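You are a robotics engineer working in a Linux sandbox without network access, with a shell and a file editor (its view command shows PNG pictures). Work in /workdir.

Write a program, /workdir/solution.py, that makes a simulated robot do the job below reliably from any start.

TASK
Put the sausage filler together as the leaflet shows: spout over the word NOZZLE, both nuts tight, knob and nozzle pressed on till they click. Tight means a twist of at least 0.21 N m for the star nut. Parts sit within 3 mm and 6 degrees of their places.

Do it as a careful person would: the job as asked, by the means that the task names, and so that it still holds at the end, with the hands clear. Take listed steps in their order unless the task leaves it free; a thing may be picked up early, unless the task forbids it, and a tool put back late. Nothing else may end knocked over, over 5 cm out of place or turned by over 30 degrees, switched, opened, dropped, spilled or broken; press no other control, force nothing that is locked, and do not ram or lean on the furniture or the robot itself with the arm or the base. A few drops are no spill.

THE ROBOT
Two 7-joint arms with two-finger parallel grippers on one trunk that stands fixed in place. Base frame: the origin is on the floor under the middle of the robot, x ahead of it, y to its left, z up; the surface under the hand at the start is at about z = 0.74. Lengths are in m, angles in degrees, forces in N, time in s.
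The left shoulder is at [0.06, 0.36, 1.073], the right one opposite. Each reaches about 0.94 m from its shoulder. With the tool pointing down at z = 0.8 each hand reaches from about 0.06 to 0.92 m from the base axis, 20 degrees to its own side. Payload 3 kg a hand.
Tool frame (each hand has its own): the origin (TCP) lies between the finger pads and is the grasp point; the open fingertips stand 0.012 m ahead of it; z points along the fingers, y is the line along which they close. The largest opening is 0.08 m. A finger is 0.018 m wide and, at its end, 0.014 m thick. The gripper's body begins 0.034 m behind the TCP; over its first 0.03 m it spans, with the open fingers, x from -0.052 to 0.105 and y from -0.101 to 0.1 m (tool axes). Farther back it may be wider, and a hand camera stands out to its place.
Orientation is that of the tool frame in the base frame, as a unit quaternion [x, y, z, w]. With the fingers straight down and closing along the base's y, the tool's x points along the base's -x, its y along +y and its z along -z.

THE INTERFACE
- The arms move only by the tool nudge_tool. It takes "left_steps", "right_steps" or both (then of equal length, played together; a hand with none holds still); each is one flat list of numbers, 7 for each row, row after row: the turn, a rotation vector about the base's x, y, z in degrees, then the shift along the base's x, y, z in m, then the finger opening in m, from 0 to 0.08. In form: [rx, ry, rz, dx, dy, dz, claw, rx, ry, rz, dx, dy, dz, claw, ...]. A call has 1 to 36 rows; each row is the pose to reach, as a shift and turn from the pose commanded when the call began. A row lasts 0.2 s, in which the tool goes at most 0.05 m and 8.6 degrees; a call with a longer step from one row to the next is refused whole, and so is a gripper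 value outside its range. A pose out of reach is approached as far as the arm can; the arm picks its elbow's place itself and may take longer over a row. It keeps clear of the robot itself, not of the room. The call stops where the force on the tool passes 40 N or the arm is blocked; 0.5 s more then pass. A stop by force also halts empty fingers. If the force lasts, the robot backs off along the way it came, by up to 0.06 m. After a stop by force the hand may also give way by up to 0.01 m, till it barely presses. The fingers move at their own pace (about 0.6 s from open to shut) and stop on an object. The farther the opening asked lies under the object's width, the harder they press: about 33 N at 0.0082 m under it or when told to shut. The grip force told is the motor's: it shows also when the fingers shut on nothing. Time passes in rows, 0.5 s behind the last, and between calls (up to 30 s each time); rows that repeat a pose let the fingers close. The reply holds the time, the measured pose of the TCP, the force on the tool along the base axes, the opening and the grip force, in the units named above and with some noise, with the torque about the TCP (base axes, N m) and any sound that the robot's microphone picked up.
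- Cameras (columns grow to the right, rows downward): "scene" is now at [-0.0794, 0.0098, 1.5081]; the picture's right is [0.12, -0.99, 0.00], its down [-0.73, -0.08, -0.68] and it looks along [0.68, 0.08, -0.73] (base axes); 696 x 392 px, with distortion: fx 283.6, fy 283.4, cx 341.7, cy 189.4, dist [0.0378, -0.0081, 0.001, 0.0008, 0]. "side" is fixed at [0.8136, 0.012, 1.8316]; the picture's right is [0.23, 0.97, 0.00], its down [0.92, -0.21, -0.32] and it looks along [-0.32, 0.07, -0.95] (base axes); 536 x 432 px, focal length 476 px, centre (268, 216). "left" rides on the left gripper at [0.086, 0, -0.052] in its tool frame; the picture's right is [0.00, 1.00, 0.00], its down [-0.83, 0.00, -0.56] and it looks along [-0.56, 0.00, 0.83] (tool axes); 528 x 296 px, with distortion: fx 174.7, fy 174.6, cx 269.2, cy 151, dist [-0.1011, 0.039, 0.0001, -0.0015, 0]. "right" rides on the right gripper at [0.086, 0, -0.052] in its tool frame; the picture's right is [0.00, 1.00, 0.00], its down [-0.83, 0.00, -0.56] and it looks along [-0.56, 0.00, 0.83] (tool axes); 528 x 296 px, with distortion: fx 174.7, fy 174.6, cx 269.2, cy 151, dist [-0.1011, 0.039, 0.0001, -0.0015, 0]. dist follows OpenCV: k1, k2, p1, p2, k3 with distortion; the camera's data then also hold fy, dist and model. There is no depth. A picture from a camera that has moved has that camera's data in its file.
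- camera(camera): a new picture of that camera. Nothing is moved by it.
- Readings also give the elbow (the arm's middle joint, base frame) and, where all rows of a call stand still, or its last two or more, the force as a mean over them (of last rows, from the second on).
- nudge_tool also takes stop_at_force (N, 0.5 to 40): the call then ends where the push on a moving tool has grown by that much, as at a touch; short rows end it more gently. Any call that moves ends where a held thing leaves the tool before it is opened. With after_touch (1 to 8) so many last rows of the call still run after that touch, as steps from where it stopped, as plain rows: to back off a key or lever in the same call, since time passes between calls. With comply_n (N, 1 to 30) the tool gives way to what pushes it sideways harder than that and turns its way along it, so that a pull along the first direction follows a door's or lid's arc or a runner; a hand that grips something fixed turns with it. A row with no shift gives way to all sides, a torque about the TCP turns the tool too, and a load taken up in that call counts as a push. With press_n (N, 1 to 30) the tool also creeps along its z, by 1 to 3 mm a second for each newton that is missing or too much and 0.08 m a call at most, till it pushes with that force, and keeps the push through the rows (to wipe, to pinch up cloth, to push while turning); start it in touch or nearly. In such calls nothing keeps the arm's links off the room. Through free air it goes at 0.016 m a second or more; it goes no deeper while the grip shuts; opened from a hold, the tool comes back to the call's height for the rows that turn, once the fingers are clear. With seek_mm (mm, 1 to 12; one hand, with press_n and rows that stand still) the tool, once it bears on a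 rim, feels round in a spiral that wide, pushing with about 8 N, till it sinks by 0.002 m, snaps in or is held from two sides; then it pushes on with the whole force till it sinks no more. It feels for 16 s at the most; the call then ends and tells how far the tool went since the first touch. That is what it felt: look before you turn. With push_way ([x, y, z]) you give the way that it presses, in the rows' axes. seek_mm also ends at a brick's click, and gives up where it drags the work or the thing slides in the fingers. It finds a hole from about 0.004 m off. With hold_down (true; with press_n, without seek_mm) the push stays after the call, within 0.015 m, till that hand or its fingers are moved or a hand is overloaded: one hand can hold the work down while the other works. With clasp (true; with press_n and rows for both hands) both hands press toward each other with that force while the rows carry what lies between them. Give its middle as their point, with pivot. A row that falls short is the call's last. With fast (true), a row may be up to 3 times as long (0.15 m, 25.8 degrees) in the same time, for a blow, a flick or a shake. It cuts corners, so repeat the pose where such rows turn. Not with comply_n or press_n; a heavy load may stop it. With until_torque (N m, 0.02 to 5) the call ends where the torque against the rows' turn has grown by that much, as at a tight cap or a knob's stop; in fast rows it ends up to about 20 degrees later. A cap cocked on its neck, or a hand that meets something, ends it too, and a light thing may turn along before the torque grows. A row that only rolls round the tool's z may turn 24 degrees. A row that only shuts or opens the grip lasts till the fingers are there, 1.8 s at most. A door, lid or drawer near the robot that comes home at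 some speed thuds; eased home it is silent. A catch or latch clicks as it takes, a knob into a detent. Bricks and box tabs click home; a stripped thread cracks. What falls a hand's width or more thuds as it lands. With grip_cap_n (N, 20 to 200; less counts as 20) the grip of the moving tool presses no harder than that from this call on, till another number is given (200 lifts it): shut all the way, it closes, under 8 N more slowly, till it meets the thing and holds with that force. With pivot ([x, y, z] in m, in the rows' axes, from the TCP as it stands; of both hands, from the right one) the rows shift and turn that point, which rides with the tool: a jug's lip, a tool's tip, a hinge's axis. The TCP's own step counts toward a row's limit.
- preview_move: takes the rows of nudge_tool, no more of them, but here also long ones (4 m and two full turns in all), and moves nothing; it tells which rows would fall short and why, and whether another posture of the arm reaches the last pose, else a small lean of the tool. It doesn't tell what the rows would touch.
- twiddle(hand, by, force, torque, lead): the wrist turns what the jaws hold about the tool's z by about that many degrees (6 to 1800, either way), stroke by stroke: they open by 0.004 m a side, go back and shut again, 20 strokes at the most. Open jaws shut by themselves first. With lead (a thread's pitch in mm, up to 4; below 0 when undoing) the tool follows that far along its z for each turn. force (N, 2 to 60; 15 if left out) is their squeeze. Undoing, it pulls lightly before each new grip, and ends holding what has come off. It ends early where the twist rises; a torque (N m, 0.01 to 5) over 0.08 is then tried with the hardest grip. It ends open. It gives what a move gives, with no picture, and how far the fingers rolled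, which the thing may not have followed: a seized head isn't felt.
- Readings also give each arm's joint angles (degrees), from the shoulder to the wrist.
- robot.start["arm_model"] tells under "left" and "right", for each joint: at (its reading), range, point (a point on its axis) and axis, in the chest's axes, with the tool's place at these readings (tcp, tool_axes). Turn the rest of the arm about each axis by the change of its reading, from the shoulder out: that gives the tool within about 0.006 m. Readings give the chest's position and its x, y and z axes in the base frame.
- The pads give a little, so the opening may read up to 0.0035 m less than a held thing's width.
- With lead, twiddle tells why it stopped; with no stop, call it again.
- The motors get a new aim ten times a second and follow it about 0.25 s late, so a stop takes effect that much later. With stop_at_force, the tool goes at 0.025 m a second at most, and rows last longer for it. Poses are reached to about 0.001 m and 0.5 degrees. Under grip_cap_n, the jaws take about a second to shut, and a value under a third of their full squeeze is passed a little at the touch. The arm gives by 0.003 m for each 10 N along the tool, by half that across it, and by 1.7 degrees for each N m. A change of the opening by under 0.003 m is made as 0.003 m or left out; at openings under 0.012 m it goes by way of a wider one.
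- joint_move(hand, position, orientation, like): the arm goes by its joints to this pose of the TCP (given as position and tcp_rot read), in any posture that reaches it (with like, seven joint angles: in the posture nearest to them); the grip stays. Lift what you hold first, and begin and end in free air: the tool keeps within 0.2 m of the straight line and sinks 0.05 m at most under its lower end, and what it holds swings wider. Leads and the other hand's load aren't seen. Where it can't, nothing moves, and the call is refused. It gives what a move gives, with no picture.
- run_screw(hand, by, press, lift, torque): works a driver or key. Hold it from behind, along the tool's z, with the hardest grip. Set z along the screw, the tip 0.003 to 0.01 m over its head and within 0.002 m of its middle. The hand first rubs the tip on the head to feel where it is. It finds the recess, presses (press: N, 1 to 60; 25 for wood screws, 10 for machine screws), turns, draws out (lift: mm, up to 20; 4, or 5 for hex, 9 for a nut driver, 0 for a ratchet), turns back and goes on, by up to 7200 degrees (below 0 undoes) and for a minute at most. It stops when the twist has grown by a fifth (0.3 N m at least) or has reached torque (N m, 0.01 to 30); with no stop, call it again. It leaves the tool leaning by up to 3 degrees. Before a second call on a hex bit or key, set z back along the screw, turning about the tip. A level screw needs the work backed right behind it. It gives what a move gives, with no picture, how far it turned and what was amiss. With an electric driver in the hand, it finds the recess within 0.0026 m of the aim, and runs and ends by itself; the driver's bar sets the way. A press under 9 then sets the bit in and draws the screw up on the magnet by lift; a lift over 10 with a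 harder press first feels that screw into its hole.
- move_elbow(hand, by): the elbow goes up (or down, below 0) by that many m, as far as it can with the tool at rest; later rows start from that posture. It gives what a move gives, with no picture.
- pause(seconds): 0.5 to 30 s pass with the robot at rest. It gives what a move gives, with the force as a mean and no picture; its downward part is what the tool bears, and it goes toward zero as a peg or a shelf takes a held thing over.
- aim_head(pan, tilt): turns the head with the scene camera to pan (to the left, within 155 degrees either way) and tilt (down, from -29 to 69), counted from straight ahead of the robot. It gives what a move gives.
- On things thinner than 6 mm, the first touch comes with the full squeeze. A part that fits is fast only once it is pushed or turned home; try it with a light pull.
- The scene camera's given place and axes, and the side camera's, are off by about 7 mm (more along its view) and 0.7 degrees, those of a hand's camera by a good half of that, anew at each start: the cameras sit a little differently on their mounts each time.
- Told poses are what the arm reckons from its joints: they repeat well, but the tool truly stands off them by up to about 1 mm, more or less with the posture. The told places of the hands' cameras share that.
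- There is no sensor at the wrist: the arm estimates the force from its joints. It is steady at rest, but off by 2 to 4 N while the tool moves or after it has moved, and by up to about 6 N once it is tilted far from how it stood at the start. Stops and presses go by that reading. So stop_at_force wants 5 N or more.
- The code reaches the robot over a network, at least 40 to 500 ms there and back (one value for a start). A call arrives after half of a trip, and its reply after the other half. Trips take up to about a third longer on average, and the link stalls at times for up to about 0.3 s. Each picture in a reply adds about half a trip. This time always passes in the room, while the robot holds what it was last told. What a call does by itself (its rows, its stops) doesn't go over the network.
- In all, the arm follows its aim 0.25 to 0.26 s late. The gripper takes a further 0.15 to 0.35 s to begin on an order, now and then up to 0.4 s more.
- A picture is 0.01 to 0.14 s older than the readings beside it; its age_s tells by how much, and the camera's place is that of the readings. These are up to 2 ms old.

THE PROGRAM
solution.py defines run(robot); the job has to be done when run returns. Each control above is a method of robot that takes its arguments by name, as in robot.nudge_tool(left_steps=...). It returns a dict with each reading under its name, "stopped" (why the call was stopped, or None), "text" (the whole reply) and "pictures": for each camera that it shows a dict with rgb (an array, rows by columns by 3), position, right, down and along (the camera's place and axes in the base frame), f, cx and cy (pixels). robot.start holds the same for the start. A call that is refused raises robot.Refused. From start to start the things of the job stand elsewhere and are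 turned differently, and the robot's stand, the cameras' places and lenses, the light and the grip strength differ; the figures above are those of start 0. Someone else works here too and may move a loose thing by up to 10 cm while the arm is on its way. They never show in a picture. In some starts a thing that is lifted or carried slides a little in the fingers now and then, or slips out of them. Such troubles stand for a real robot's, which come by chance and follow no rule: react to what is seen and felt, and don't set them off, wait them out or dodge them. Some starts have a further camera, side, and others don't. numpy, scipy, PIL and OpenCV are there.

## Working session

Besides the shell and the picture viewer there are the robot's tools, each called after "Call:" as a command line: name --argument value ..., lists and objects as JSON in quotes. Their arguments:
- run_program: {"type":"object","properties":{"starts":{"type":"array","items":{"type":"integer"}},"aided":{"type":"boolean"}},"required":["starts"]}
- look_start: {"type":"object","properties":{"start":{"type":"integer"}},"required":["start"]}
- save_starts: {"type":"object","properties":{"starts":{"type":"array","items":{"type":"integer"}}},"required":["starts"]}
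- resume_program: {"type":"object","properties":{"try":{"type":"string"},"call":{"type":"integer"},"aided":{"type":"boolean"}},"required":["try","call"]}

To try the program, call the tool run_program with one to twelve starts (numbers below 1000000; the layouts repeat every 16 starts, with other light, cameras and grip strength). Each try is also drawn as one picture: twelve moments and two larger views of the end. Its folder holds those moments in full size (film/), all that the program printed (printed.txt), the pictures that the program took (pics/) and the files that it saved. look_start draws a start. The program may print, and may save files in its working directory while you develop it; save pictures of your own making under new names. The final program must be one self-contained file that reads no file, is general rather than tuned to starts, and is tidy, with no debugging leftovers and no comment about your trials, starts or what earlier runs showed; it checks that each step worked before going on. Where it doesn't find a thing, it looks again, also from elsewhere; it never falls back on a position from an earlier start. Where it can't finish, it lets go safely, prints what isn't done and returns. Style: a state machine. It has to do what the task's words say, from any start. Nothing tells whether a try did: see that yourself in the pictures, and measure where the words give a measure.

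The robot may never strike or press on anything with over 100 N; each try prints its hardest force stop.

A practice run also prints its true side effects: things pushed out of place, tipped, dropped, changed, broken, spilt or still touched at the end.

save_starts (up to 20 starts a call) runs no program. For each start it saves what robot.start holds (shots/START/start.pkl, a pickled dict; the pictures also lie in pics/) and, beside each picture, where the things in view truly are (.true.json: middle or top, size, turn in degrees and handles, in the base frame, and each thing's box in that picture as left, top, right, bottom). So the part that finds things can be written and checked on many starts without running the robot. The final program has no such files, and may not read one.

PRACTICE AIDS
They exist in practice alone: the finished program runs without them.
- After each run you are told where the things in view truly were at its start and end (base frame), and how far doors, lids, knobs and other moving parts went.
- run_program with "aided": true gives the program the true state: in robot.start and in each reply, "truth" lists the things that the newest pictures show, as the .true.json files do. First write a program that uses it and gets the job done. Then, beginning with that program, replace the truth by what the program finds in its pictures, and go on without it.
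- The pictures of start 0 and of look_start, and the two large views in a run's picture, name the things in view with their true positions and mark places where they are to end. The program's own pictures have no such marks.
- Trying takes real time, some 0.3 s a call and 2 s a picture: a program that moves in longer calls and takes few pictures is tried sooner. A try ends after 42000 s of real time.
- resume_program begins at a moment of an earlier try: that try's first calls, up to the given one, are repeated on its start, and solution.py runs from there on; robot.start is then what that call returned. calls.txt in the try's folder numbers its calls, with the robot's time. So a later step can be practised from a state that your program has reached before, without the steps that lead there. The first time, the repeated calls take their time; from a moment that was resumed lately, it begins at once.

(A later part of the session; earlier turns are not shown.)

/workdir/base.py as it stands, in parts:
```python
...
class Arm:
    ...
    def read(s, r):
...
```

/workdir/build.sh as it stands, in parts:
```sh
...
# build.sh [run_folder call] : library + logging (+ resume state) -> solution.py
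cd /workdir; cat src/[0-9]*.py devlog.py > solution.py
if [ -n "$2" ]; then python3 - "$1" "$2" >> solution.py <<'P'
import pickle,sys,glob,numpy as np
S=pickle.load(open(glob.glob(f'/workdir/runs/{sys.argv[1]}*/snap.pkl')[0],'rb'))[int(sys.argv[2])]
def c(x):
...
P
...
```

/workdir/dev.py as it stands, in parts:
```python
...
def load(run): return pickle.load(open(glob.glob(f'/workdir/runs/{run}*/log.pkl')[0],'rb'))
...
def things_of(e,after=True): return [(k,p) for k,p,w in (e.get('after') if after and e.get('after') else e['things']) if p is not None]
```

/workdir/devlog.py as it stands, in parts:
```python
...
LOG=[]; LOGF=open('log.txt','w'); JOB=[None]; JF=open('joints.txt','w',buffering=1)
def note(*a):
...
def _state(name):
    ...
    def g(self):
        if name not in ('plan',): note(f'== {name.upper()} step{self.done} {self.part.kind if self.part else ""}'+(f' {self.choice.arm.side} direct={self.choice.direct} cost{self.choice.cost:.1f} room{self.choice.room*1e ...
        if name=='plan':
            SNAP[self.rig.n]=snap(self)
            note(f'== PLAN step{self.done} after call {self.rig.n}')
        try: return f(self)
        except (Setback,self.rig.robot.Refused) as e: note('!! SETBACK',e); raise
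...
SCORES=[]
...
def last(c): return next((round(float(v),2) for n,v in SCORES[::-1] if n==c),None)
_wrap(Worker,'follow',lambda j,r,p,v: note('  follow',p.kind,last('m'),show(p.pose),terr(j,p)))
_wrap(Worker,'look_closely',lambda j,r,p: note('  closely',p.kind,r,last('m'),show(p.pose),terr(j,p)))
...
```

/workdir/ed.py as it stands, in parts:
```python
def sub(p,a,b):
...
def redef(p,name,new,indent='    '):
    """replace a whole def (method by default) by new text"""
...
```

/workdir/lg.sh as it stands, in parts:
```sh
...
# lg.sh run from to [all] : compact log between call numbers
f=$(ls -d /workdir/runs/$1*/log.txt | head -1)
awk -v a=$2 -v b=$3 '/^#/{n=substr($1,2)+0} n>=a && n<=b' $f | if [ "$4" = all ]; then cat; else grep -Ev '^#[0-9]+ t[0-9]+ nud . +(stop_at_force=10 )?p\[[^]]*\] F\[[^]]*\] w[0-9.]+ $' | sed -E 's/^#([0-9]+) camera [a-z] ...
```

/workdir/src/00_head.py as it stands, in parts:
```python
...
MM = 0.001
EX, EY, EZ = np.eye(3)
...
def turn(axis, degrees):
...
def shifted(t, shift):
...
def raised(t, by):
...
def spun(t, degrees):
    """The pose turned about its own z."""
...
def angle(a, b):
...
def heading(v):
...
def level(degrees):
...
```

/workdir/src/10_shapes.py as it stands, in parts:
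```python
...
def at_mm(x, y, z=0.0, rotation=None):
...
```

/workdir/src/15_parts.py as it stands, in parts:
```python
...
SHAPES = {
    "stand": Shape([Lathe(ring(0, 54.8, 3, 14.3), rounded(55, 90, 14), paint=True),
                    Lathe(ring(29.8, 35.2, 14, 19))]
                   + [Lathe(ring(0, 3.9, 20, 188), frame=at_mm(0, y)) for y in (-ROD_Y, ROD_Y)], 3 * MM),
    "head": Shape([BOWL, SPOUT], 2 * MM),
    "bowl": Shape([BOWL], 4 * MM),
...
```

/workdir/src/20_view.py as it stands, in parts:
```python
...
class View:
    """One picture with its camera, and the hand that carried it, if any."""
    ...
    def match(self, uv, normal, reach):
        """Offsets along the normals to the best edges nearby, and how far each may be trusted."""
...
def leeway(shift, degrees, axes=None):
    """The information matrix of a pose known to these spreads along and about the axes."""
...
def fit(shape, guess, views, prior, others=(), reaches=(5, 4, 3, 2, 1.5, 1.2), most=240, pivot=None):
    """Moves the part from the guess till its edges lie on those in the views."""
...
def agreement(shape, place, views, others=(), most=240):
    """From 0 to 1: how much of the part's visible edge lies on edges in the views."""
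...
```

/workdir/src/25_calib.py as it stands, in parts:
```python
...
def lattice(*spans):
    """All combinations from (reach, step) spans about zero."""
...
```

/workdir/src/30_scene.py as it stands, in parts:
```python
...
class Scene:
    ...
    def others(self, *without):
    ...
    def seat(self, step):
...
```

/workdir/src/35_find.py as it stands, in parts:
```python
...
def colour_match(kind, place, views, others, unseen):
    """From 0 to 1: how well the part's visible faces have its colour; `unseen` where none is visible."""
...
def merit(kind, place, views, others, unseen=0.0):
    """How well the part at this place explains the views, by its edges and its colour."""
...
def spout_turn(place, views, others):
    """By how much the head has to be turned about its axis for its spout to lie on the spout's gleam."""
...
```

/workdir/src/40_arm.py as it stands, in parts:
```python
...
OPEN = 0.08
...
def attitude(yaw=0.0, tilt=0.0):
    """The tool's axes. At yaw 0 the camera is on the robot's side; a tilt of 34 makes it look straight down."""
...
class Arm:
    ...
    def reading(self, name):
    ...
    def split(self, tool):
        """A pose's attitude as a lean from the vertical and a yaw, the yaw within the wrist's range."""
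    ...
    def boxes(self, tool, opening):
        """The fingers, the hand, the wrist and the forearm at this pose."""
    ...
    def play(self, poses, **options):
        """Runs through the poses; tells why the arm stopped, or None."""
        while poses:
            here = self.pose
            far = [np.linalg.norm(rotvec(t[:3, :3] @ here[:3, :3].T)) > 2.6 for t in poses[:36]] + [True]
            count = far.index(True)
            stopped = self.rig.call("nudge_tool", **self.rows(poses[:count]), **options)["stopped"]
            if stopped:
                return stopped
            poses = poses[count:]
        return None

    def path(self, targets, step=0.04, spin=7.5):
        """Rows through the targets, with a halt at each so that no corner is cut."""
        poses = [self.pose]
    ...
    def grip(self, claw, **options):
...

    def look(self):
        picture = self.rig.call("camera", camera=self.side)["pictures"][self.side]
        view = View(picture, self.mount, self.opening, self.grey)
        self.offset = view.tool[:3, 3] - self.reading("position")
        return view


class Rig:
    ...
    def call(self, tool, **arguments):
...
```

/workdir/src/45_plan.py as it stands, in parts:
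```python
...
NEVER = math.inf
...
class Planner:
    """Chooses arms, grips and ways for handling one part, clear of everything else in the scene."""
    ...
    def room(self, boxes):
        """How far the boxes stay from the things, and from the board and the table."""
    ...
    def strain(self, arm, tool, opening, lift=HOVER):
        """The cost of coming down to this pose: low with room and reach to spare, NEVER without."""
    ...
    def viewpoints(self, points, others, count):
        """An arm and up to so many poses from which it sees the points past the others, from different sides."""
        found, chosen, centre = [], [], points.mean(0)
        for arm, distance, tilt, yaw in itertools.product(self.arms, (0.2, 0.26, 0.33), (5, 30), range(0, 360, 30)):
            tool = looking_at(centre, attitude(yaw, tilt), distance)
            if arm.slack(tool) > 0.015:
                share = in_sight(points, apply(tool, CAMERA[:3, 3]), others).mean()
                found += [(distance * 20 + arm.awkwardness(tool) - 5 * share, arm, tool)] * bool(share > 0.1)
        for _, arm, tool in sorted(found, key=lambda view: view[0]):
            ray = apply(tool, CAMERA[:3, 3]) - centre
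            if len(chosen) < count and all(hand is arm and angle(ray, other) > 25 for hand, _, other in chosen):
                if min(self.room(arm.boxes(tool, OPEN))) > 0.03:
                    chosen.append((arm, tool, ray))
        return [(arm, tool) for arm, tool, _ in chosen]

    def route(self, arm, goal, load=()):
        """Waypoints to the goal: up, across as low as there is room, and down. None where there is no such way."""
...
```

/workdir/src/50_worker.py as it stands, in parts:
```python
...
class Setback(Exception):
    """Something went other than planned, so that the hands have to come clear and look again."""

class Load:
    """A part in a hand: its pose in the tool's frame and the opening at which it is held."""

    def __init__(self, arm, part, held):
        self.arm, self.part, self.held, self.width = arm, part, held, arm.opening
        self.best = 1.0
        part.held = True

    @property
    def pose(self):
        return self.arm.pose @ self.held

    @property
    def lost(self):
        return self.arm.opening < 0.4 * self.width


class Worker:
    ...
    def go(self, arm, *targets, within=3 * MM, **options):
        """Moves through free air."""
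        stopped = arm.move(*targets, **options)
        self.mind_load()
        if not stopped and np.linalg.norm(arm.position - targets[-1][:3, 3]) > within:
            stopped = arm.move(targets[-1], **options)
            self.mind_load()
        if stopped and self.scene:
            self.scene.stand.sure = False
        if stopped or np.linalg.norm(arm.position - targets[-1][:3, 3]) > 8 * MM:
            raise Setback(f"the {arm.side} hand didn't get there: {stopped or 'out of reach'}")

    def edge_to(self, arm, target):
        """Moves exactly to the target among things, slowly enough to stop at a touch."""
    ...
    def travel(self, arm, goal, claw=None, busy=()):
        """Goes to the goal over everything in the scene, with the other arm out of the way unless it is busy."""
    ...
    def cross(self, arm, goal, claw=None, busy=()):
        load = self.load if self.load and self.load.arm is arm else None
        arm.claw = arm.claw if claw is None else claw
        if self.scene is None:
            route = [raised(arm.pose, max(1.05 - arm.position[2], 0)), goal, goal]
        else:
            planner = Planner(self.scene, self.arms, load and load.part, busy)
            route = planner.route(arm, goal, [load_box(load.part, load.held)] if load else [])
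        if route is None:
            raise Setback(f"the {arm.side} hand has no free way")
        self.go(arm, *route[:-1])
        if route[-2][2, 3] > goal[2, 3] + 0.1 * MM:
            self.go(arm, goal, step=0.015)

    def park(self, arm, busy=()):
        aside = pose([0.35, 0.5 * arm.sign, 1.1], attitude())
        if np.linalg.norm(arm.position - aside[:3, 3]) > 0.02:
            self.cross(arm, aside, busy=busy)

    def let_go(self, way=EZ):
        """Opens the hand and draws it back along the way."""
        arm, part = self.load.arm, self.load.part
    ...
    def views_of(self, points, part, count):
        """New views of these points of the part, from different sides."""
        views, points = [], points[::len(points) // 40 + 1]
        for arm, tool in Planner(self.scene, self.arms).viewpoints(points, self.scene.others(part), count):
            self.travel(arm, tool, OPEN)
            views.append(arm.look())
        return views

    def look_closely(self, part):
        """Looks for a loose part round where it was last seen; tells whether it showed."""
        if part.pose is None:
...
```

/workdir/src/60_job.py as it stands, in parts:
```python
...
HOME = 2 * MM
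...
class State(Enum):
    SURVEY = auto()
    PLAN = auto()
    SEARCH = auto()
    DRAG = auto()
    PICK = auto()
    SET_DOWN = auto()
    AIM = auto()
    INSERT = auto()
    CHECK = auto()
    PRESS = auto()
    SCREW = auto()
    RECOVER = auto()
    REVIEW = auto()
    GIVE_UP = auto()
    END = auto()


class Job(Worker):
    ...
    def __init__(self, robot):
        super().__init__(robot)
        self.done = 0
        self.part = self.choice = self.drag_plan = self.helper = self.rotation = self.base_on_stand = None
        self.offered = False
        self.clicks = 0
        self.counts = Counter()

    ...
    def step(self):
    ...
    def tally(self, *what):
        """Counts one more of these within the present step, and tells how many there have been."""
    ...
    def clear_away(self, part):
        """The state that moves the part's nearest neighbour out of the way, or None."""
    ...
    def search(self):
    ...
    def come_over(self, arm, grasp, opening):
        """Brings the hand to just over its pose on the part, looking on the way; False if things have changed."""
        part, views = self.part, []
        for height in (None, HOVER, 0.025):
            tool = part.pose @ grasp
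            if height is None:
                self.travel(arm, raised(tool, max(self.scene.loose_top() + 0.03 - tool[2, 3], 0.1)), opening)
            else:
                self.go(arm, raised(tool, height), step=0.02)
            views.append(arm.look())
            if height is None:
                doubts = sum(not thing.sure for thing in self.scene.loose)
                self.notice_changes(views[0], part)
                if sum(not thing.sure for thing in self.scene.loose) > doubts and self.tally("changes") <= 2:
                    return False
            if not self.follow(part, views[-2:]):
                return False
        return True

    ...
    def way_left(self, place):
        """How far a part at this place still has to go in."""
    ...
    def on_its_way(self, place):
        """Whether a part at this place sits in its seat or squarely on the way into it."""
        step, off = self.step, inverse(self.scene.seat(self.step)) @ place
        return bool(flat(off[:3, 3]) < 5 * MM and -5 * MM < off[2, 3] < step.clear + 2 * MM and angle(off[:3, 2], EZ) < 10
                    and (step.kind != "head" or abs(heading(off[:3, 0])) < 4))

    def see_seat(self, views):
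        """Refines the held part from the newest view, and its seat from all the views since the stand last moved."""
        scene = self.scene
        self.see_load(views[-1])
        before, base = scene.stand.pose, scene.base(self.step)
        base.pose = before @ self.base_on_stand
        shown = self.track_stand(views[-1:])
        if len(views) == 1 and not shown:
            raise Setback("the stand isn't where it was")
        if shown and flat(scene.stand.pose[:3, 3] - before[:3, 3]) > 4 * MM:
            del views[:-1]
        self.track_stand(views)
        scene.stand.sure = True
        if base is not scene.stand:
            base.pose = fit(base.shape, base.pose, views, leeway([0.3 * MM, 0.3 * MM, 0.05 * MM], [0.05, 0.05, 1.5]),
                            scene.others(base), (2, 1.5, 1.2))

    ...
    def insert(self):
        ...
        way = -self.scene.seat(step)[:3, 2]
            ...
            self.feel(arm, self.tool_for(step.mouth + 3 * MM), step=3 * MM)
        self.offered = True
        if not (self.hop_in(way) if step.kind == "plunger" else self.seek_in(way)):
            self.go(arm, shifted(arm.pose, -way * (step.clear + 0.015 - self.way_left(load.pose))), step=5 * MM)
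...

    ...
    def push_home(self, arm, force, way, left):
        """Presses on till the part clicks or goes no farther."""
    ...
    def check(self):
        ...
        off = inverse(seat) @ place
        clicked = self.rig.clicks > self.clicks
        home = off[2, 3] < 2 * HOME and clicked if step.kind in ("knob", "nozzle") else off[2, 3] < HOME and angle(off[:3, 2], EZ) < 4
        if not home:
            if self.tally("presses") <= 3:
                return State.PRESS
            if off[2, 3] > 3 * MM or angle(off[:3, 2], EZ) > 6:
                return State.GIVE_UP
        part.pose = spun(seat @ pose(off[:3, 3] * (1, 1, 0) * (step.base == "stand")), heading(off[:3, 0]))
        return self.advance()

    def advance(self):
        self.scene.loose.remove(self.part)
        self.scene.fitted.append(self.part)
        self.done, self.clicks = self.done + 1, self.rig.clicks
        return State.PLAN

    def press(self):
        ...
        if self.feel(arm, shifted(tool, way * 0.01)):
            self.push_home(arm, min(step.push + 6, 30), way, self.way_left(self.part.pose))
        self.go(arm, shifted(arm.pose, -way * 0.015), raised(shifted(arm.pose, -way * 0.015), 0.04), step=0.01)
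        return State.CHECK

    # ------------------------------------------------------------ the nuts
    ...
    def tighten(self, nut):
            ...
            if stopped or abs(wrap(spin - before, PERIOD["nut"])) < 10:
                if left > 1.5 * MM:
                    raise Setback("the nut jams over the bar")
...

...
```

```bash
cd /workdir; awk 'NR<8||NR%4==0||NR>26' runs/022*/joints.txt
```

```text
1 l [0.455 0.077 1.029] [104 -19 -66 133 -21  57  -9] [0.15 0.41 1.38]
2 l [0.455 0.077 0.879] [ 150  -21 -117  139  -32   36   -2] [0.22 0.37 1.36]
4 l [0.455 0.078 0.839] [ 153  -30 -122  137  -46   35    7] [0.26 0.39 1.33]
6 l [0.454 0.078 0.805] [ 154  -38 -124  135  -58   36   14] [0.3  0.4  1.29]
8 l [0.454 0.077 0.805] [ 153  -39 -123  135  -60   38   16] [0.3  0.41 1.29]
9 l [0.455 0.078 0.804] [ 152  -40 -122  135  -61   38   17] [0.3  0.41 1.29]
10 l [0.455 0.078 0.779] [ 152  -46 -124  133  -68   40   19] [0.32 0.42 1.26]
11 l [0.455 0.078 0.779] [ 152  -46 -124  133  -68   40   19] [0.32 0.42 1.26]
17 l [0.594 0.029 1.011] [ 153  -41 -108  101  -42   71   -3] [0.3  0.39 1.29]
23 l [0.594 0.03  1.005] [ 153  -41 -108  102  -42   70   -2] [0.3  0.39 1.29]
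27 l [0.594 0.03  0.994] [ 154  -42 -109  102  -43   70   -2] [0.3  0.39 1.29]
32 l [0.594 0.03  0.94 ] [ 156  -46 -113  105  -48   65    0] [0.32 0.39 1.27]
37 l [0.595 0.012 1.035] [163 -62 -93  85 -68 105  -9] [0.35 0.36 1.22]
38 l [0.595 0.012 1.036] [164 -62 -93  85 -68 105  -9] [0.35 0.36 1.22]
```

```bash
cd /workdir; python3 - <<'P'
from ed import *
sub('40','''    def look(self):''','''    def unwind(self):
        """In free air: takes up the posture with the upper arm leaning forward, in which the shoulder has room to turn."""
        joints = self.reading("joint angles")
        if joints[1] < 0 or abs(joints[0]) > 70:
            self.rig.call("joint_move", hand=self.side, position=[float(v) for v in self.reading("position")],
                          orientation=[float(v) for v in self.reading("tcp_rot")],
                          like=[-30.0 * self.sign, 20.0, 15.0 * self.sign, 95.0, 0.0, 65.0, 0.0])

    def look(self):''')
redef('50','park','''
    def park(self, arm, busy=()):
        aside = pose([0.62, 0.58 * arm.sign, 1.07], attitude())
        if np.linalg.norm(arm.position - aside[:3, 3]) > 0.02:
            self.cross(arm, aside, busy=busy)
            arm.unwind()
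''')
sub('60','''        home = off[2, 3] < 2 * HOME and clicked if step.kind in ("knob", "nozzle") else off[2, 3] < HOME and angle(off[:3, 2], EZ) < 4
        if not home:
''','''        if step.kind in ("knob", "nozzle"):
            home = clicked and off[2, 3] < 2 * HOME
        else:
            home = off[2, 3] < (4 * HOME if step.kind == "ring" else HOME) and angle(off[:3, 2], EZ) < 4
        if not home:
''')
sub('45','''                if min(self.room(arm.boxes(tool, OPEN))) > 0.03:
''','''                if min(self.room(arm.boxes(tool, OPEN))) > 0.03 and self.route(arm, tool):
''')
sub('50','''        for arm, tool in Planner(self.scene, self.arms).viewpoints(points, self.scene.others(part), count):
            self.travel(arm, tool, OPEN)
            views.append(arm.look())
''','''        for arm, tool in Planner(self.scene, self.arms).viewpoints(points, self.scene.others(part), count):
            try:
                self.travel(arm, tool, OPEN)
            except OutOfReach:
                continue
            views.append(arm.look())
''')
sub('50','''class Load:''','''class OutOfReach(Setback):
    """The hand met nothing, but can't get to where it was sent."""


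class Load:''')
sub('50','''        if stopped and self.scene:
            self.scene.stand.sure = False
        if stopped or np.linalg.norm(arm.position - targets[-1][:3, 3]) > 8 * MM:
            raise Setback(f"the {arm.side} hand didn't get there: {stopped or 'out of reach'}")
''','''        if stopped:
            if self.scene:
                self.scene.stand.sure = False
            raise Setback(f"the {arm.side} hand met something")
        if np.linalg.norm(arm.position - targets[-1][:3, 3]) > 8 * MM:
            raise OutOfReach(f"the {arm.side} hand can't reach that far")
''')
sub('50','raise Setback(f"the {arm.side} hand has no free way")','raise OutOfReach(f"the {arm.side} hand has no free way")')
P
./build.sh
```

```text
(no output)
```

Call:
run_program --starts '[0,1]' --aided true

```text
start 0: the program ran to its end; ended at 1298 s after 549 calls; force stops 0; side effects: none; picture: runs/023_start0/film.png
truly, at the start (base frame, m): outlet head middle [0.599, 0.25, 0.775], turned -90.0 degrees; sealing ring middle [0.445, 0.25, 0.762], turned -90.0 degrees; filler barrel middle [0.562, 0.452, 0.804], turned 8.0 degrees; plunger middle [0.673, 0.441, 0.835], turned -85.0 degrees; cross bar middle [0.62, -0.25, 0.772], turned -90.0 degrees; guide bush middle [0.455, 0.078, 0.762], turned 57.0 degrees; star nut middle [0.598, -0.121, 0.763], turned -30.0 degrees; star nut middle [0.471, -0.075, 0.763], turned -2.0 degrees; plunger knob middle [0.614, -0.391, 0.767], turned 55.0 degrees; filling nozzle middle [0.445, -0.245, 0.763], turned -27.0 degrees; filler stand middle [0.595, 0.03, 0.846], turned -90.0 degrees; grey chopping board middle [0.535, 0.03, 0.753], turned -90.0 degrees; leaflet middle [0.839, -0.001, 0.873],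 turned -87.0 degrees
truly, at the end (base frame, m): outlet head middle [0.586, 0.029, 0.791], turned -89.0 degrees; sealing ring middle [0.597, 0.03, 0.804], turned -144.0 degrees; filler barrel middle [0.597, 0.029, 0.859], turned -39.0 degrees; plunger middle [0.597, 0.028, 0.89], turned -133.0 degrees; cross bar middle [0.596, 0.029, 0.918], turned -91.0 degrees; guide bush middle [0.596, 0.029, 0.924], turned 47.0 degrees; star nut middle [0.595, -0.026, 0.935], turned -57.0 degrees; star nut middle [0.596, 0.086, 0.935], turned -65.0 degrees; plunger knob middle [0.597, 0.029, 0.975], turned 94.0 degrees; filling nozzle middle [0.514, 0.029, 0.785], turned -90.0 degrees; pepper pot middle [0.505, -0.655, 0.773], turned -90.0 degrees; salt pot middle [0.505, -0.735, 0.773], turned -90.0 degrees; red checked napkin middle [0.697, -0.774, 0.76], its own corners [[0.751, -0.705, 0.741], [0.799, -0.79, 0.741], [0.579, -0.865, 0.746], [0.561, -0.789, 0.741]], 27% lying open
The sausage filler is put together.

start 1: the program ran to its end; ended at 1282 s after 602 calls; force stops 0; side effects: none; picture: runs/023_start1/film.png
truly, at the start (base frame, m): outlet head middle [0.649, 0.25, 0.775], turned -90.0 degrees; sealing ring middle [0.495, 0.25, 0.762], turned -90.0 degrees; filler barrel middle [0.463, 0.087, 0.804], turned 97.0 degrees; plunger middle [0.484, 0.322, 0.835], turned -4.0 degrees; cross bar middle [0.67, -0.25, 0.772], turned -90.0 degrees; guide bush middle [0.719, -0.117, 0.762], turned -142.0 degrees; star nut middle [0.736, -0.216, 0.763], turned -168.0 degrees; star nut middle [0.532, -0.02, 0.763], turned -106.0 degrees; plunger knob middle [0.513, -0.377, 0.767], turned 0.0 degrees; filling nozzle middle [0.521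, -0.114, 0.763], turned -34.0 degrees; filler stand middle [0.645, 0.03, 0.846], turned -90.0 degrees; grey chopping board middle [0.585, 0.03, 0.753], turned -90.0 degrees; leaflet middle [0.904, 0.034, 0.873], turned -95.0 degrees; pepper pot middle [0.555, -0.655, 0.773], turned -90.0 degrees
truly, at the end (base frame, m): outlet head middle [0.635, 0.029, 0.791], turned -87.0 degrees; sealing ring middle [0.647, 0.03, 0.804], turned -84.0 degrees; filler barrel middle [0.647, 0.029, 0.859], turned 97.0 degrees; plunger middle [0.646, 0.029, 0.89], turned -36.0 degrees; cross bar middle [0.646, 0.029, 0.918], turned -90.0 degrees; guide bush middle [0.647, 0.029, 0.924], turned -90.0 degrees; star nut middle [0.645, -0.026, 0.934], turned 106.0 degrees; star nut middle [0.646, 0.086, 0.935], turned 3.0 degrees; plunger knob middle [0.646, 0.029, 0.975], turned 35.0 degrees; filling nozzle middle [0.563, 0.026, 0.786], turned -84.0 degrees; pepper pot middle [0.555, -0.655, 0.773], turned -90.0 degrees; salt pot middle [0.555, -0.735, 0.773], turned -90.0 degrees; red checked napkin middle [0.747, -0.774, 0.76], its own corners [[0.801, -0.705, 0.741], [0.849, -0.79, 0.741], [0.629, -0.865, 0.746], [0.611, -0.789, 0.741]], 27% lying open
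The sausage filler is put together.
```

```bash
cd /workdir; cat > sm.py <<'P'
# sm.py RUN : one compact trace per start
import sys,glob,re
for d in sorted(glob.glob(f'/workdir/runs/{sys.argv[1]}*'),key=lambda d:int(d.split('start')[-1])):
    out=[]; 
    for l in open(d+'/log.txt'):
        m=re.match(r'== (\w+) step(\d+) ?(.*)',l)
        if m:
            s,k,r=m.groups()
            if s=='PICK': w=r.split(); out.append(f"\n  {k}:{w[0]}/{w[1][0]}"+('' if 'True' in w[2] else '/relay')+f" {w[4]}"+('' if w[5]=='lean0' else ' '+w[5]))
            elif s not in('PLAN','AIM','INSERT','CHECK','SURVEY'): out.append(s+(':'+r if s in('SEARCH','DRAG') else ''))
            elif s=='AIM' and out[-1].startswith(('L','AIM','seek')): out.append('AIM')
        elif l.startswith('!!'): out.append('!!'+l[11:70].strip())
        elif l.startswith('  locate'): w=re.sub(r'[\[\]]',' ',l).split(); out.append(f"L({w[2]} z{w[6]}"+(' '+w[-2] if w[1]=='head' else '')+')')
        elif l.startswith('  nut gap') and '-n' in sys.argv: w=l.split(); out.append(f'{w[2]}/{w[4]}')
        elif 'heard' in l: out.append('<'+re.search(r'heard: ([^|\n]*)',l).group(1).strip()+'>')
        elif 'seek_mm' in l: out.append('seek')
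        elif 'out of reach, app' in l: out.append('oor'+l.split()[0])
        elif 'passed its limit' in l: out.append('FORCE'+l.split()[0])
        elif l.startswith('Traceback'): out.append('CRASH')
    s=' '.join(out)
    if '-v' not in sys.argv: s=s.replace('\n  ','| ')
    print(d.split('/')[-1],s)
P
python3 sm.py 023 -n; python3 - <<'P'
import re,numpy as np,pickle
for s in (0,1):
    J=np.array([[int(x) for x in re.findall(r'\[([^\]]*)\]',l)[1].split()] for l in open(f'/workdir/runs/023_start{s}/joints.txt')]); print(J.min(0),J.max(0))
    L=pickle.load(open(f'/workdir/runs/023_start{s}/log.pkl','rb'))
    for k,e in enumerate(L[13:34],13):
        h=[x for x in e['truth'] if x['name']=='outlet head']; m=[p for a,p,w in e.get('after',[]) if a=='head']
        if h and m: print(k,h[0]['yaw']+90,round(np.degrees(np.arctan2(m[0][1,0],m[0][0,0])),1),'H' if e['held'] else '',end=' | ')
    print()
P
grep -n "unwind\|joi " runs/023_start0/log.txt | cut -c1-120; grep -c . runs/023_start0/calls.txt; ls -la --time-style=full-iso runs/023_start0 runs/023_start1 | grep -E "solution|log.txt"
```

```text
023_start0 SEARCH:nozzle | 0:head/l room29 SEARCH:head | 0:head/l room31 L(0.34 z-0.7 yaw-0.7) | 1:ring/l room50 L(0.36 z0.4) | 2:barrel/l room50 L(0.23 z-1.) | 3:plunger/l room50 L(0.34 z-0.5) | 4:bar/r room50 L(0.27 z-1.1) | 5:bush/l room29 L(0.26 z-0.) | 6:nut/r room31 seek L(0.32 z6.5) SCREW 7.2/7 6.7/7 3.8/7 1.5/9 -0.0/44 | 7:nut/r room26 L(0.36 z5.9) SCREW 7.6/55 6.8/56 3.8/53 2.3/54 0.4/61 -0.7/48 0.5/48 -1.1/21 -0.3/7 1.2/62 1.0/64 0.2/64 -0.1/7 0.3/7 0.7/71 | 8:knob/r room43 <snap> L(0.34 z-0.4) | 9:nozzle/r room8 lean30 seek <snap> L(0.41 z0.7) REVIEW L(0.40 z0.1) L(0.42 z0.) L(0.40 z-0.6) L(0.39 z1.4)
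023_start1 SEARCH:bar SEARCH:nozzle | 0:head/l room50 L(0.35 z-1.1 yaw1.2) | 1:ring/l room18 L(0.29 z6.2) | 2:barrel/l room50 L(0.20 z-0.6) | 3:plunger/l room50 L(0.29 z0.1) | 4:bar/r room7 SEARCH:bar | 4:bar/r room7 L(0.27 z0.5) | 5:bush/r room21 L(0.29 z2.9) PRESS L(0.38 z2.2) PRESS L(0.39 z2.3) PRESS L(0.35 z1.2) | 6:nut/r room23 seek L(0.40 z6.6) SCREW 7.8/6 6.2/6 5.0/10 1.6/11 -0.1/67 | 7:nut/r room21 L(0.36 z7.3) SCREW 7.5/58 6.8/58 3.5/55 1.0/54 1.0/70 0.2/70 0.0/31 -0.3/18 -0.3/16 1.6/54 1.9/53 0.4/18 0.4/55 0.9/65 -0.5/17 -0.0/18 -0.8/17 1.5/67 0.1/68 0.6/58 | 8:knob/r room50 <snap> L(0.35 z0.4) | 9:nozzle/r room7 lean30 <snap> L(0.38 z0.6) REVIEW L(0.35 z0.5) L(0.40 z0.7) L(0.37 z-0.2) L(0.41 z0.4)
[ -14  -45  -92   67  -48    4 -182] [ 89  42  35 155  26 104  70]
13 0.0 -3.1  | 14 0.0 -3.1  | 15 0.0 -3.1  | 16 0.0 -6.1  | 17 1.0 -6.1  | 18 1.0 -6.1  | 19 1.0 -6.1  | 20 1.0 8.0  | 21 1.0 8.0  | 22 1.0 8.0  | 23 1.0 0.4  | 24 1.0 0.8  | 25 1.0 0.0  | 26 1.0 0.0  | 27 1.0 -0.4 H | 28 1.0 -0.8 H | 29 2.0 -0.8 H | 30 3.0 0.1 H | 31 2.0 -0.4 H | 32 2.0 -0.4  | 33 2.0 -0.4  | 
[ -16  -19  -49   56  -47    6 -179] [ 56  51  40 151  25  99  76]
13 0.0 -1.6  | 14 0.0 -1.6  | 15 0.0 -1.6  | 16 0.0 -1.6  | 17 0.0 -1.6  | 18 0.0 -1.6  | 19 0.0 -0.8  | 20 0.0 -1.0  | 21 0.0 -1.2  | 22 0.0 -0.6 H | 23 1.0 -1.2 H | 24 2.0 -0.3 H | 25 3.0 -0.2 H | 26 3.0 0.3 H | 27 3.0 0.3  | 28 3.0 0.3  | 29 3.0 1.2  | 30 3.0 1.2  | 31 3.0 1.2  | 32 3.0 1.2  | 33 3.0 1.2 H | 
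870:#532 t1252 joi r position=[0.6201, -0.5789, 1.0706] orientation=[0.003, 1.0, -0.001, 0.002] like=[30.0, 20.0, -15.0,
549
-rw-r--r--  1 agent agent    57233 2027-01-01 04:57:02.414269413 +0000 log.txt
-rw-r--r--  1 agent agent   121227 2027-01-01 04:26:00.851174859 +0000 solution.py
-rw-r--r--  1 agent agent    61307 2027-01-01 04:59:39.924013908 +0000 log.txt
-rw-r--r--  1 agent agent   121227 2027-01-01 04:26:01.134295801 +0000 solution.py
```

```bash
cd /workdir; awk '/== INSERT step5/,/== PLAN step6/' runs/023_start1/log.txt | grep -E "locate|check|press_n|TOUCH|left [0-9-]|load" | cut -c1-150; grep -B1 -A3 "== PICK step4" runs/023_start1/log.txt | cut -c1-120 | head -5;  grep -E "follow bar|closely bar|stock bar|follow head|closely head|closely nozzle|stock nozzle" runs/023_start*/log.txt | cut -c15-150; head -3 runs/023_start0/calls.txt; ls -la --time-style=full-iso runs/023_start0/pics | sed -n '4p;$p'
```

```text
#273 t446 nud r stop_at_force=7.0 p[645.5  28.8 950.4] F[0.5, 0.3, -0.7] w0.0266 stopped in row 5 (right hand): TOUCH
  left 7.6 [0.  0.6]
  left 7.6 [0.  0.6]
#274 t448 nud r press_n=22.0 p[645.4  29.1 942.6] F[-5.3, -1.1, 20.8] w0.0266 
#275 t449 nud r press_n=22.0 p[645.5  29.3 942.6] F[-5.7, -1.5, 21.0] w0.0266 
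  load 0.59 [-1.6  0.2 28.4] ax[ 0.014 -0.004 -1.   ] yaw165.1 err[-0.  1. -0.] tilt0/0
  locate bush 0.29 off [-0.5  0.5  2.9] ax[-0.008 -0.011  1.   ] yaw75.2 3
  check PRESS err[-0. -0.  2.] tilt1/0
#289 t479 nud l stop_at_force=7.0 p[646.7  28.8 947.1] F[1.3, 2.4, 1.0] w0.0138 stopped in row 14 (left hand): TOUCH
  left 2.9 [-0.5  0.5]
#290 t481 nud l press_n=28.0 p[646.8  28.5 946.7] F[-6.7, 6.3, 28.0] w0.0134 
  locate bush 0.38 off [-0.6  0.   2.2] ax[-0.008  0.011  1.   ] yaw75.3 3
  check PRESS err[-0. -0.  2.] tilt1/0
#300 t503 nud l stop_at_force=7.0 p[646.2  29.6 946.9] F[0.2, 1.3, 1.9] w0.0144 stopped in row 14 (left hand): TOUCH
  left 2.2 [-0.6  0. ]
#301 t505 nud l press_n=28.0 p[646.9  29.4 946.7] F[-5.8, 5.4, 28.7] w0.0144 
  locate bush 0.39 off [-0.6  0.5  2.3] ax[-0.006  0.019  1.   ] yaw75.4 3
  check PRESS err[-0. -1.  2.] tilt1/0
#311 t525 nud l stop_at_force=7.0 p[646.7  30.2 947. ] F[0.6, 1.4, 2.4] w0.0144 stopped in row 15 (left hand): TOUCH
  left 2.3 [-0.6  0.5]
#312 t527 nud l press_n=28.0 p[646.7  30.1 946.7] F[-5.0, 5.3, 27.3] w0.0144 
  locate bush 0.35 off [-0.7  0.5  1.2] ax[-0.004  0.021  1.   ] yaw-0.1 3
  check PLAN err[ 1. -2. -0.] tilt0/0
== PLAN step4 after call 196
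== PICK step4 bar right direct=True cost7.5 room7 lean0 w36
#197 t320 nud l  p[ 620.5  579.7 1069.3] F[1.6, 1.6, 0.2] w0.08 
#198 t324 nud r  p[ 669.7 -214.3 1069.8] F[0.6, -0.4, 1.4] w0.055 
#199 t328 nud r  p[ 670.5 -214.6  883. ] F[-0.6, -0.3, 1.9] w0.055 
0/log.txt:  stock bar rests True [ 620.7 -251.6  752.5] ax[ 0. -0.  1.] yaw0.0
0/log.txt:  stock bar True [ 620.7 -251.6  766.5] ax[ 0. -0.  1.] yaw0.0
0/log.txt:  stock barrel True [562.5 451.5 752.5] ax[-0. -0.  1.] yaw0.7
0/log.txt:  stock nozzle False [ 408.5 -227.5  767.4] ax[ 0.886 -0.454 -0.096] yaw-27.1
0/log.txt:  closely nozzle True 0.48 [ 407.8 -226.7  767.4] ax[ 0.887 -0.453 -0.096] yaw-27.0 err[ 1. -1.  0.] tilt96/95
0/log.txt:  follow head 0.35 [610.4 249.2 752.5] ax[-0.  0.  1.] yaw-6.1 err[1. 0. 1.] tilt0/90
0/log.txt:  follow head 0.07 [610.4 249.2 752.5] ax[-0.  0.  1.] yaw-6.1 err[ 31. -46.   1.] tilt0/90
0/log.txt:  closely head True 0.35 [580.1 295.1 752.5] ax[ 0. -0.  1.] yaw0.4 err[ 1. -1.  1.] tilt0/90
0/log.txt:  follow head 0.37 [580.3 295.  752.5] ax[ 0. -0.  1.] yaw0.8 err[ 1. -1.  1.] tilt0/90
0/log.txt:  follow head 0.27 [580.2 295.  752.5] ax[ 0. -0.  1.] yaw0.0 err[ 1. -1.  1.] tilt0/90
0/log.txt:  follow head 0.25 [579.9 295.2 752.5] ax[-0. -0.  1.] yaw0.0 err[ 0. -1.  1.] tilt0/90
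0/log.txt:  follow barrel 0.33 [562.3 451.5 752.5] ax[-0. -0.  1.] yaw-0.4 err[ 0. -0.  1.] tilt0/0
0/log.txt:  follow barrel 0.33 [562.2 451.8 752.5] ax[-0. -0.  1.] yaw-1.3 err[ 0. -0.  1.] tilt0/0
0/log.txt:  follow barrel 0.26 [562.  451.8 752.5] ax[-0. -0.  1.] yaw1.8 err[-0. -0.  1.] tilt0/0
0/log.txt:  follow bar 0.32 [ 620.2 -251.1  766.5] ax[0. 0. 1.] yaw0.1 err[ 0. -1.  1.] tilt0/0
0/log.txt:  follow bar 0.28 [ 620.2 -251.6  766.5] ax[0. 0. 1.] yaw0.0 err[ 0. -2.  0.] tilt0/0
0/log.txt:  follow bar 0.26 [ 620.1 -251.6  766.5] ax[0. 0. 1.] yaw-0.0 err[ 0. -2.  0.] tilt0/0
1/log.txt:  stock bar rests True [ 670.1 -249.9  753.6] ax[0. 0. 1.] yaw0.1
1/log.txt:  stock bar False [ 670.1 -249.9  767.6] ax[0. 0. 1.] yaw0.1
1/log.txt:  stock barrel True [463.3  86.8 753.6] ax[ 0. -0.  1.] yaw4.3
1/log.txt:  stock nozzle False [485.7 -90.1 768.5] ax[ 0.823 -0.56  -0.096] yaw-34.3
1/log.txt:  closely bar True 0.33 [ 669.9 -249.1  767.6] ax[0. 0. 1.] yaw-0.0 err[-0.  1.  2.] tilt0/0
1/log.txt:  closely nozzle True 0.48 [485.1 -89.3 768.5] ax[ 0.823 -0.56  -0.096] yaw-34.2 err[-1.  1.  1.] tilt96/95
1/log.txt:  follow head 0.35 [660.  249.7 753.6] ax[-0.  0.  1.] yaw-0.8 err[ 1. -0.  2.] tilt0/90
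1/log.txt:  follow head 0.29 [660.2 249.8 753.6] ax[-0.  0.  1.] yaw-1.0 err[1. 0. 2.] tilt0/90
1/log.txt:  follow head 0.22 [660.3 250.1 753.6] ax[-0. -0.  1.] yaw-1.2 err[1. 0. 2.] tilt0/90
1/log.txt:  follow barrel 0.33 [463.   86.4 753.6] ax[ 0. -0.  1.] yaw4.0 err[ 0. -1.  2.] tilt0/0
1/log.txt:  follow barrel 0.28 [463.1  86.7 753.6] ax[-0. -0.  1.] yaw4.5 err[ 0. -0.  2.] tilt0/0
1/log.txt:  follow barrel 0.23 [463.1  86.8 753.6] ax[-0. -0.  1.] yaw0.6 err[ 0. -0.  2.] tilt0/0
1/log.txt:  follow bar 0.3 [ 669.6 -249.8  767.6] ax[0. 0. 1.] yaw-0.1 err[-0.  0.  2.] tilt0/0
1/log.txt:  follow bar 0.27 [ 669.6 -250.4  767.6] ax[0. 0. 1.] yaw-0.0 err[-0. -0.  2.] tilt0/0
1/log.txt:  follow bar 0.13 [ 669.6 -250.4  767.6] ax[0. 0. 1.] yaw-0.0 err[-0. -0.  2.] tilt0/0
1/log.txt:  closely bar True 0.34 [ 670.2 -249.1  767.6] ax[0. 0. 1.] yaw0.0 err[0. 1. 2.] tilt0/0
1/log.txt:  follow bar 0.31 [ 669.6 -250.1  767.6] ax[0. 0. 1.] yaw-0.0 err[-0. -0.  2.] tilt0/0
1/log.txt:  follow bar 0.26 [ 669.6 -250.3  767.6] ax[0. 0. 1.] yaw0.0 err[-0. -0.  2.] tilt0/0
1/log.txt:  follow bar 0.19 [ 669.7 -250.2  767.6] ax[0. 0. 1.] yaw0.3 err[-0. -0.  2.] tilt0/0
1 3.4 s nudge_tool
2 6.5 s nudge_tool
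3 7.8 s aim_head
-rw-r--r-- 1 agent agent    274 1970-01-01 00:00:00.000000000 +0000 000_left.json
-rw-r--r-- 1 agent agent 214785 1970-01-01 00:00:00.000000000 +0000 603_left.png
```

```bash
cd /workdir
cat > t28.py <<'P'
exec(open('/workdir/dev.py').read())
import re
rng=np.random.default_rng(0); R={}
for run in sys.argv[1:]:
    L=load(run); t=open(glob.glob(f'runs/{run}*/log.txt')[0]).read(); n=0
    for m in re.finditer(r'camera \w+ \[(\d+)\]\n(?:  doubt.*\n)*  follow (\w+) \S+ \[([^\]]*)\].*err\[([^\]]*)\]',t):
        k,kind=int(m[1]),m[2]; e=L[k]; v=View(e['pic'],e['mount'],e['opening'],e['grey']); pos=np.array(m[3].split(),float)*1e-3
        if np.abs(np.array(m[4].split(),float)).max()>5: continue
        T=things_of(e); i=min(range(len(T)),key=lambda i:np.linalg.norm(T[i][1][:3,3]-pos)+(T[i][0]!=kind)); p=T[i][1]; oth=[(SHAPES[a],q) for j,(a,q) in enumerate(T) if j!=i]
        S=SHAPES[kind]; prior=leeway([3*MM,3*MM,0.02*MM],[0.02,0.02,5]); F=[]
        for _ in range(4):
            q=fit(S,shifted(p,level(rng.uniform(0,360))*rng.uniform(0.015,0.08)),[v],prior,oth); F.append((agreement(S,q,[v],oth),merit(kind,q,[v],oth)))
        R.setdefault(kind,[]).append(f"{agreement(S,p,[v],oth)*100:.0f},{colour_match(kind,p,[v],oth,0)*100:.0f}({np.max(F,0)[0]*100:.0f},{np.max(F,0)[1]*100:.0f})")
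for k,v in R.items(): print(k,*v)
P
python3 t28.py 023_start0 023_start1
```

```text
head 51,44(18,12) 55,46(24,18) 45,35(9,6) 42,32(14,8) 49,50(9,6) 41,48(13,10) 38,34(16,8)
ring 70,54(10,2) 69,32(7,1) 71,18(11,3) 71,44(12,2) 63,30(10,1) 65,29(13,3)
barrel 53,39(13,5) 52,42(12,4) 45,33(11,6) 54,38(23,12) 49,32(13,5) 46,23(12,6)
plunger 69,65(12,2) 66,62(15,2) 68,59(17,6) 66,74(30,21) 61,68(26,17) 62,66(10,6)
bar 66,24(33,16) 66,18(51,30) 57,20(34,16) 66,21(33,15) 59,21(12,7) 22,20(9,4) 66,21(21,5) 60,19(13,2) 41,21(24,4)
bush 59,52(13,3) 70,16(9,2) 71,6(15,3) 59,55(14,5) 66,52(21,7) 68,46(17,6)
nut 65,28(7,4) 64,23(25,5) 61,15(8,5) 64,25(9,6) 64,17(6,2) 63,12(8,5) 64,63(8,4) 54,47(8,4) 57,38(8,6) 65,37(9,4) 63,26(6,4) 57,20(14,7)
knob 59,45(4,2) 48,37(6,2) 47,29(18,8) 65,61(19,3) 62,54(9,4) 55,39(10,4)
nozzle 74,39(25,4) 69,29(13,2) 68,23(10,4) 70,43(13,4) 63,45(13,6) 62,35(10,3)
```

```bash
cd /workdir; awk '/== INSERT step9/,/== CHECK/' runs/023_start0/log.txt | cut -c1-220 | head -14; python3 - <<'P'
from ed import *
redef('50','follow','''
    def follow(self, part, views, least):
        """Refines a loose part's place; tells whether the newest view still shows it there, at least so well."""
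        others = self.scene.others(part)
        prior = leeway([3 * MM, 3 * MM, 0.02 * MM], [0.02, 0.02, 5]) if part.square else leeway([3 * MM, 3 * MM, 0.7 * MM], 4)
        place = fit(part.shape, part.pose, views, prior, others)
        nearby = search(part.shape, [part.pose], views[-1:], lattice((0.02, 0.001), (0.02, 0.001), (0, 1)), others)[0]
        score, rival = (agreement(part.shape, t, views[-1:], others) for t in (place, fit(part.shape, nearby, views[-1:], prior, others)))
        part.sure = score > max(least, 0.8 * rival)
        if part.sure:
            part.pose = place
        return part.sure
''')
sub('60','''            if not self.follow(part, views[-2:]):
                return False
''','''                if part.kind == "head" and abs(spout_turn(part.pose, views, self.scene.others(part))) > 20 and self.tally("turned") <= 2:
                    part.sure = False
                    return False
            if not self.follow(part, views[-2:], 0.15 if height == 0.025 else 0.28):
                return False
''')
sub('60','''    PRESS = auto()
''','''    PINCH = auto()
    PRESS = auto()
''')
sub('60','abs(heading(off[:3, 0])) < 4))','abs(heading(off[:3, 0])) < 10))')
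sub('60','[0.05, 0.05, 1.5]),\n','[0.05, 0.05, 0.7]),\n')
sub('60','''        clicked = self.rig.clicks > self.clicks
        if step.kind in ("knob", "nozzle"):
            home = clicked and off[2, 3] < 2 * HOME
        else:
            home = off[2, 3] < (4 * HOME if step.kind == "ring" else HOME) and angle(off[:3, 2], EZ) < 4
        if not home:
            if self.tally("presses") <= 3:
                return State.PRESS
            if off[2, 3] > 3 * MM or angle(off[:3, 2], EZ) > 6:
                return State.GIVE_UP
        part.pose = spun(seat @ pose(off[:3, 3] * (1, 1, 0) * (step.base == "stand")), heading(off[:3, 0]))
        return self.advance()
''','''        left = min(off[2, 3], self.felt)
        if step.kind in ("knob", "nozzle"):
            home = self.rig.clicks > self.clicks and left < 2 * HOME
        else:
            home = left < (4 * HOME if step.kind == "ring" else HOME) and angle(off[:3, 2], EZ) < 4
        if not home:
            if self.tally("presses") <= 3:
                return State.PRESS
            if left > 3 * MM or angle(off[:3, 2], EZ) > 6:
                return State.GIVE_UP
        part.pose = spun(seat @ pose(off[:3, 3] * (1, 1, 0) * (step.base == "stand")), heading(off[:3, 0]))
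        return State.PINCH if step.kind == "head" else self.advance()

    def pinch(self):
        """Brings the spout right over the word by shutting the fingers on it, which turns the head in its seat."""
        scene, head = self.scene, self.part
        straight = pose(head.pose[:3, 3], scene.stand.pose[:3, :3])
        planner = Planner(scene, self.arms, head)
        ways = [(arm, straight @ at_mm(-49, 0, 21.5, attitude(yaw, tilt))) for arm in self.arms for yaw in (0, 180) for tilt in (0, 12)]
        cost, arm, tool = min(((planner.strain(arm, tool, 0.04) + 2 * (arm is not self.hand), arm, tool) for arm, tool in ways),
                              key=lambda way: way[0])
        if cost == NEVER:
            return self.clear_away(head) or self.advance()
        self.travel(arm, raised(tool, 0.04), 0.04)
        self.edge_to(arm, raised(tool, 0.025))
        self.edge_to(arm, tool)
        arm.grip(0.0)
        width = arm.opening
        arm.grip(0.04)
        self.go(arm, raised(tool, 0.045), step=0.015)
        if not 0.012 < width < 0.023:
            head.sure = False
            return State.PLAN
        head.pose = straight
        return self.advance()
''')
sub('60','''        self.done, self.clicks = self.done + 1, self.rig.clicks
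''','''        self.done, self.clicks, self.felt = self.done + 1, self.rig.clicks, NEVER
''')
sub('60','''        self.clicks = 0
''','''        self.clicks, self.felt = 0, NEVER
''')
sub('60','''            self.push_home(arm, min(step.push + 6, 30), way, self.way_left(self.part.pose))
''','''            self.push_home(arm, min(step.push + 6, 30), way, self.way_left(self.part.pose))
            if step.kind != "nozzle":
                self.felt = self.way_left(shifted(self.part.pose, arm.position - tool[:3, 3]))
''')
sub('60','if left > 1.5 * MM:','if left > 3 * MM:')
sub('60','''        self.offered = True
        if not (self.hop''','''        self.offered, self.felt = True, NEVER
        if not (self.hop''')
sub('devlog.py',"lambda j,r,p,v: note('  follow',p.kind,last('m'),","lambda j,r,p,v,l: note('  follow',p.kind,[round(float(v),2) for n,v in SCORES[-2:]],")
sub('devlog.py',"note(f'== PLAN step{self.done} after call {self.rig.n}')","note(f'== PLAN step{self.done} after call {self.rig.n}'); print('wall',self.done,round(_time.time()-T0),'cpu',round(_time.process_time()),file=JF)")
sub('devlog.py',"LOG=[];","T0=_time.time(); LOG=[];")
sub('devlog.py',"""tilt{t.tilt:.0f}/{x['tilt']}\"""","""tilt{t.tilt:.0f}/{x['tilt']}"+(f" tyaw{x['yaw']+90}" if t.kind in('head','stand') else '')""")
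P
./build.sh
```

```text
== INSERT step9 nozzle
#517 t1218 nud r stop_at_force=10 p[518.6  31.2 793. ] F[-0.2, -0.8, 0.5] w0.0248 
#518 t1220 nud r stop_at_force=7.0 p[519.2  31.5 793.2] F[-2.5, -1.6, 0.3] w0.0248 stopped in row 3 (right hand): TOUCH
  left 18.7 [0.  0.2]
#519 t1224 nud r press_n=8.0 seek_mm=4 p[529.5  28.9 790.8] F[-2.5, -2.7, 0.2] w0.0248 the right tool went since the first touch: [0.0102, -0.0022, -0.0023] | stopped in row 15 (right hand): it sank and bears again, or i
#520 t1226 nud r  p[529.5  28.9 790.8] F[1.5, -2.3, 0.1] w0.0248 
#521 camera right [150]
  load 0.60 [-15.2  -0.1  13.1] ax[ 0.898  0.006 -0.441] yaw-179.7 err[-2. -1.  1.] tilt89/89
  left 8.5 [-2.3 -1.8]
  left 8.5 [-2.3 -1.8]
#522 t1228 nud r press_n=28.0 p[535.   28.9 790.6] F[-23.8, -9.0, 4.1] w0.0248 heard: snap
#523 t1229 nud r  p[535.   28.9 790.6] F[-8.2, -5.3, 1.2] w0.0248 
#524 camera right [151]
  load 0.58 [-15.  -0.  13.] ax[ 0.901  0.002 -0.434] yaw180.0 err[-1. -1.  1.] tilt89/90
```

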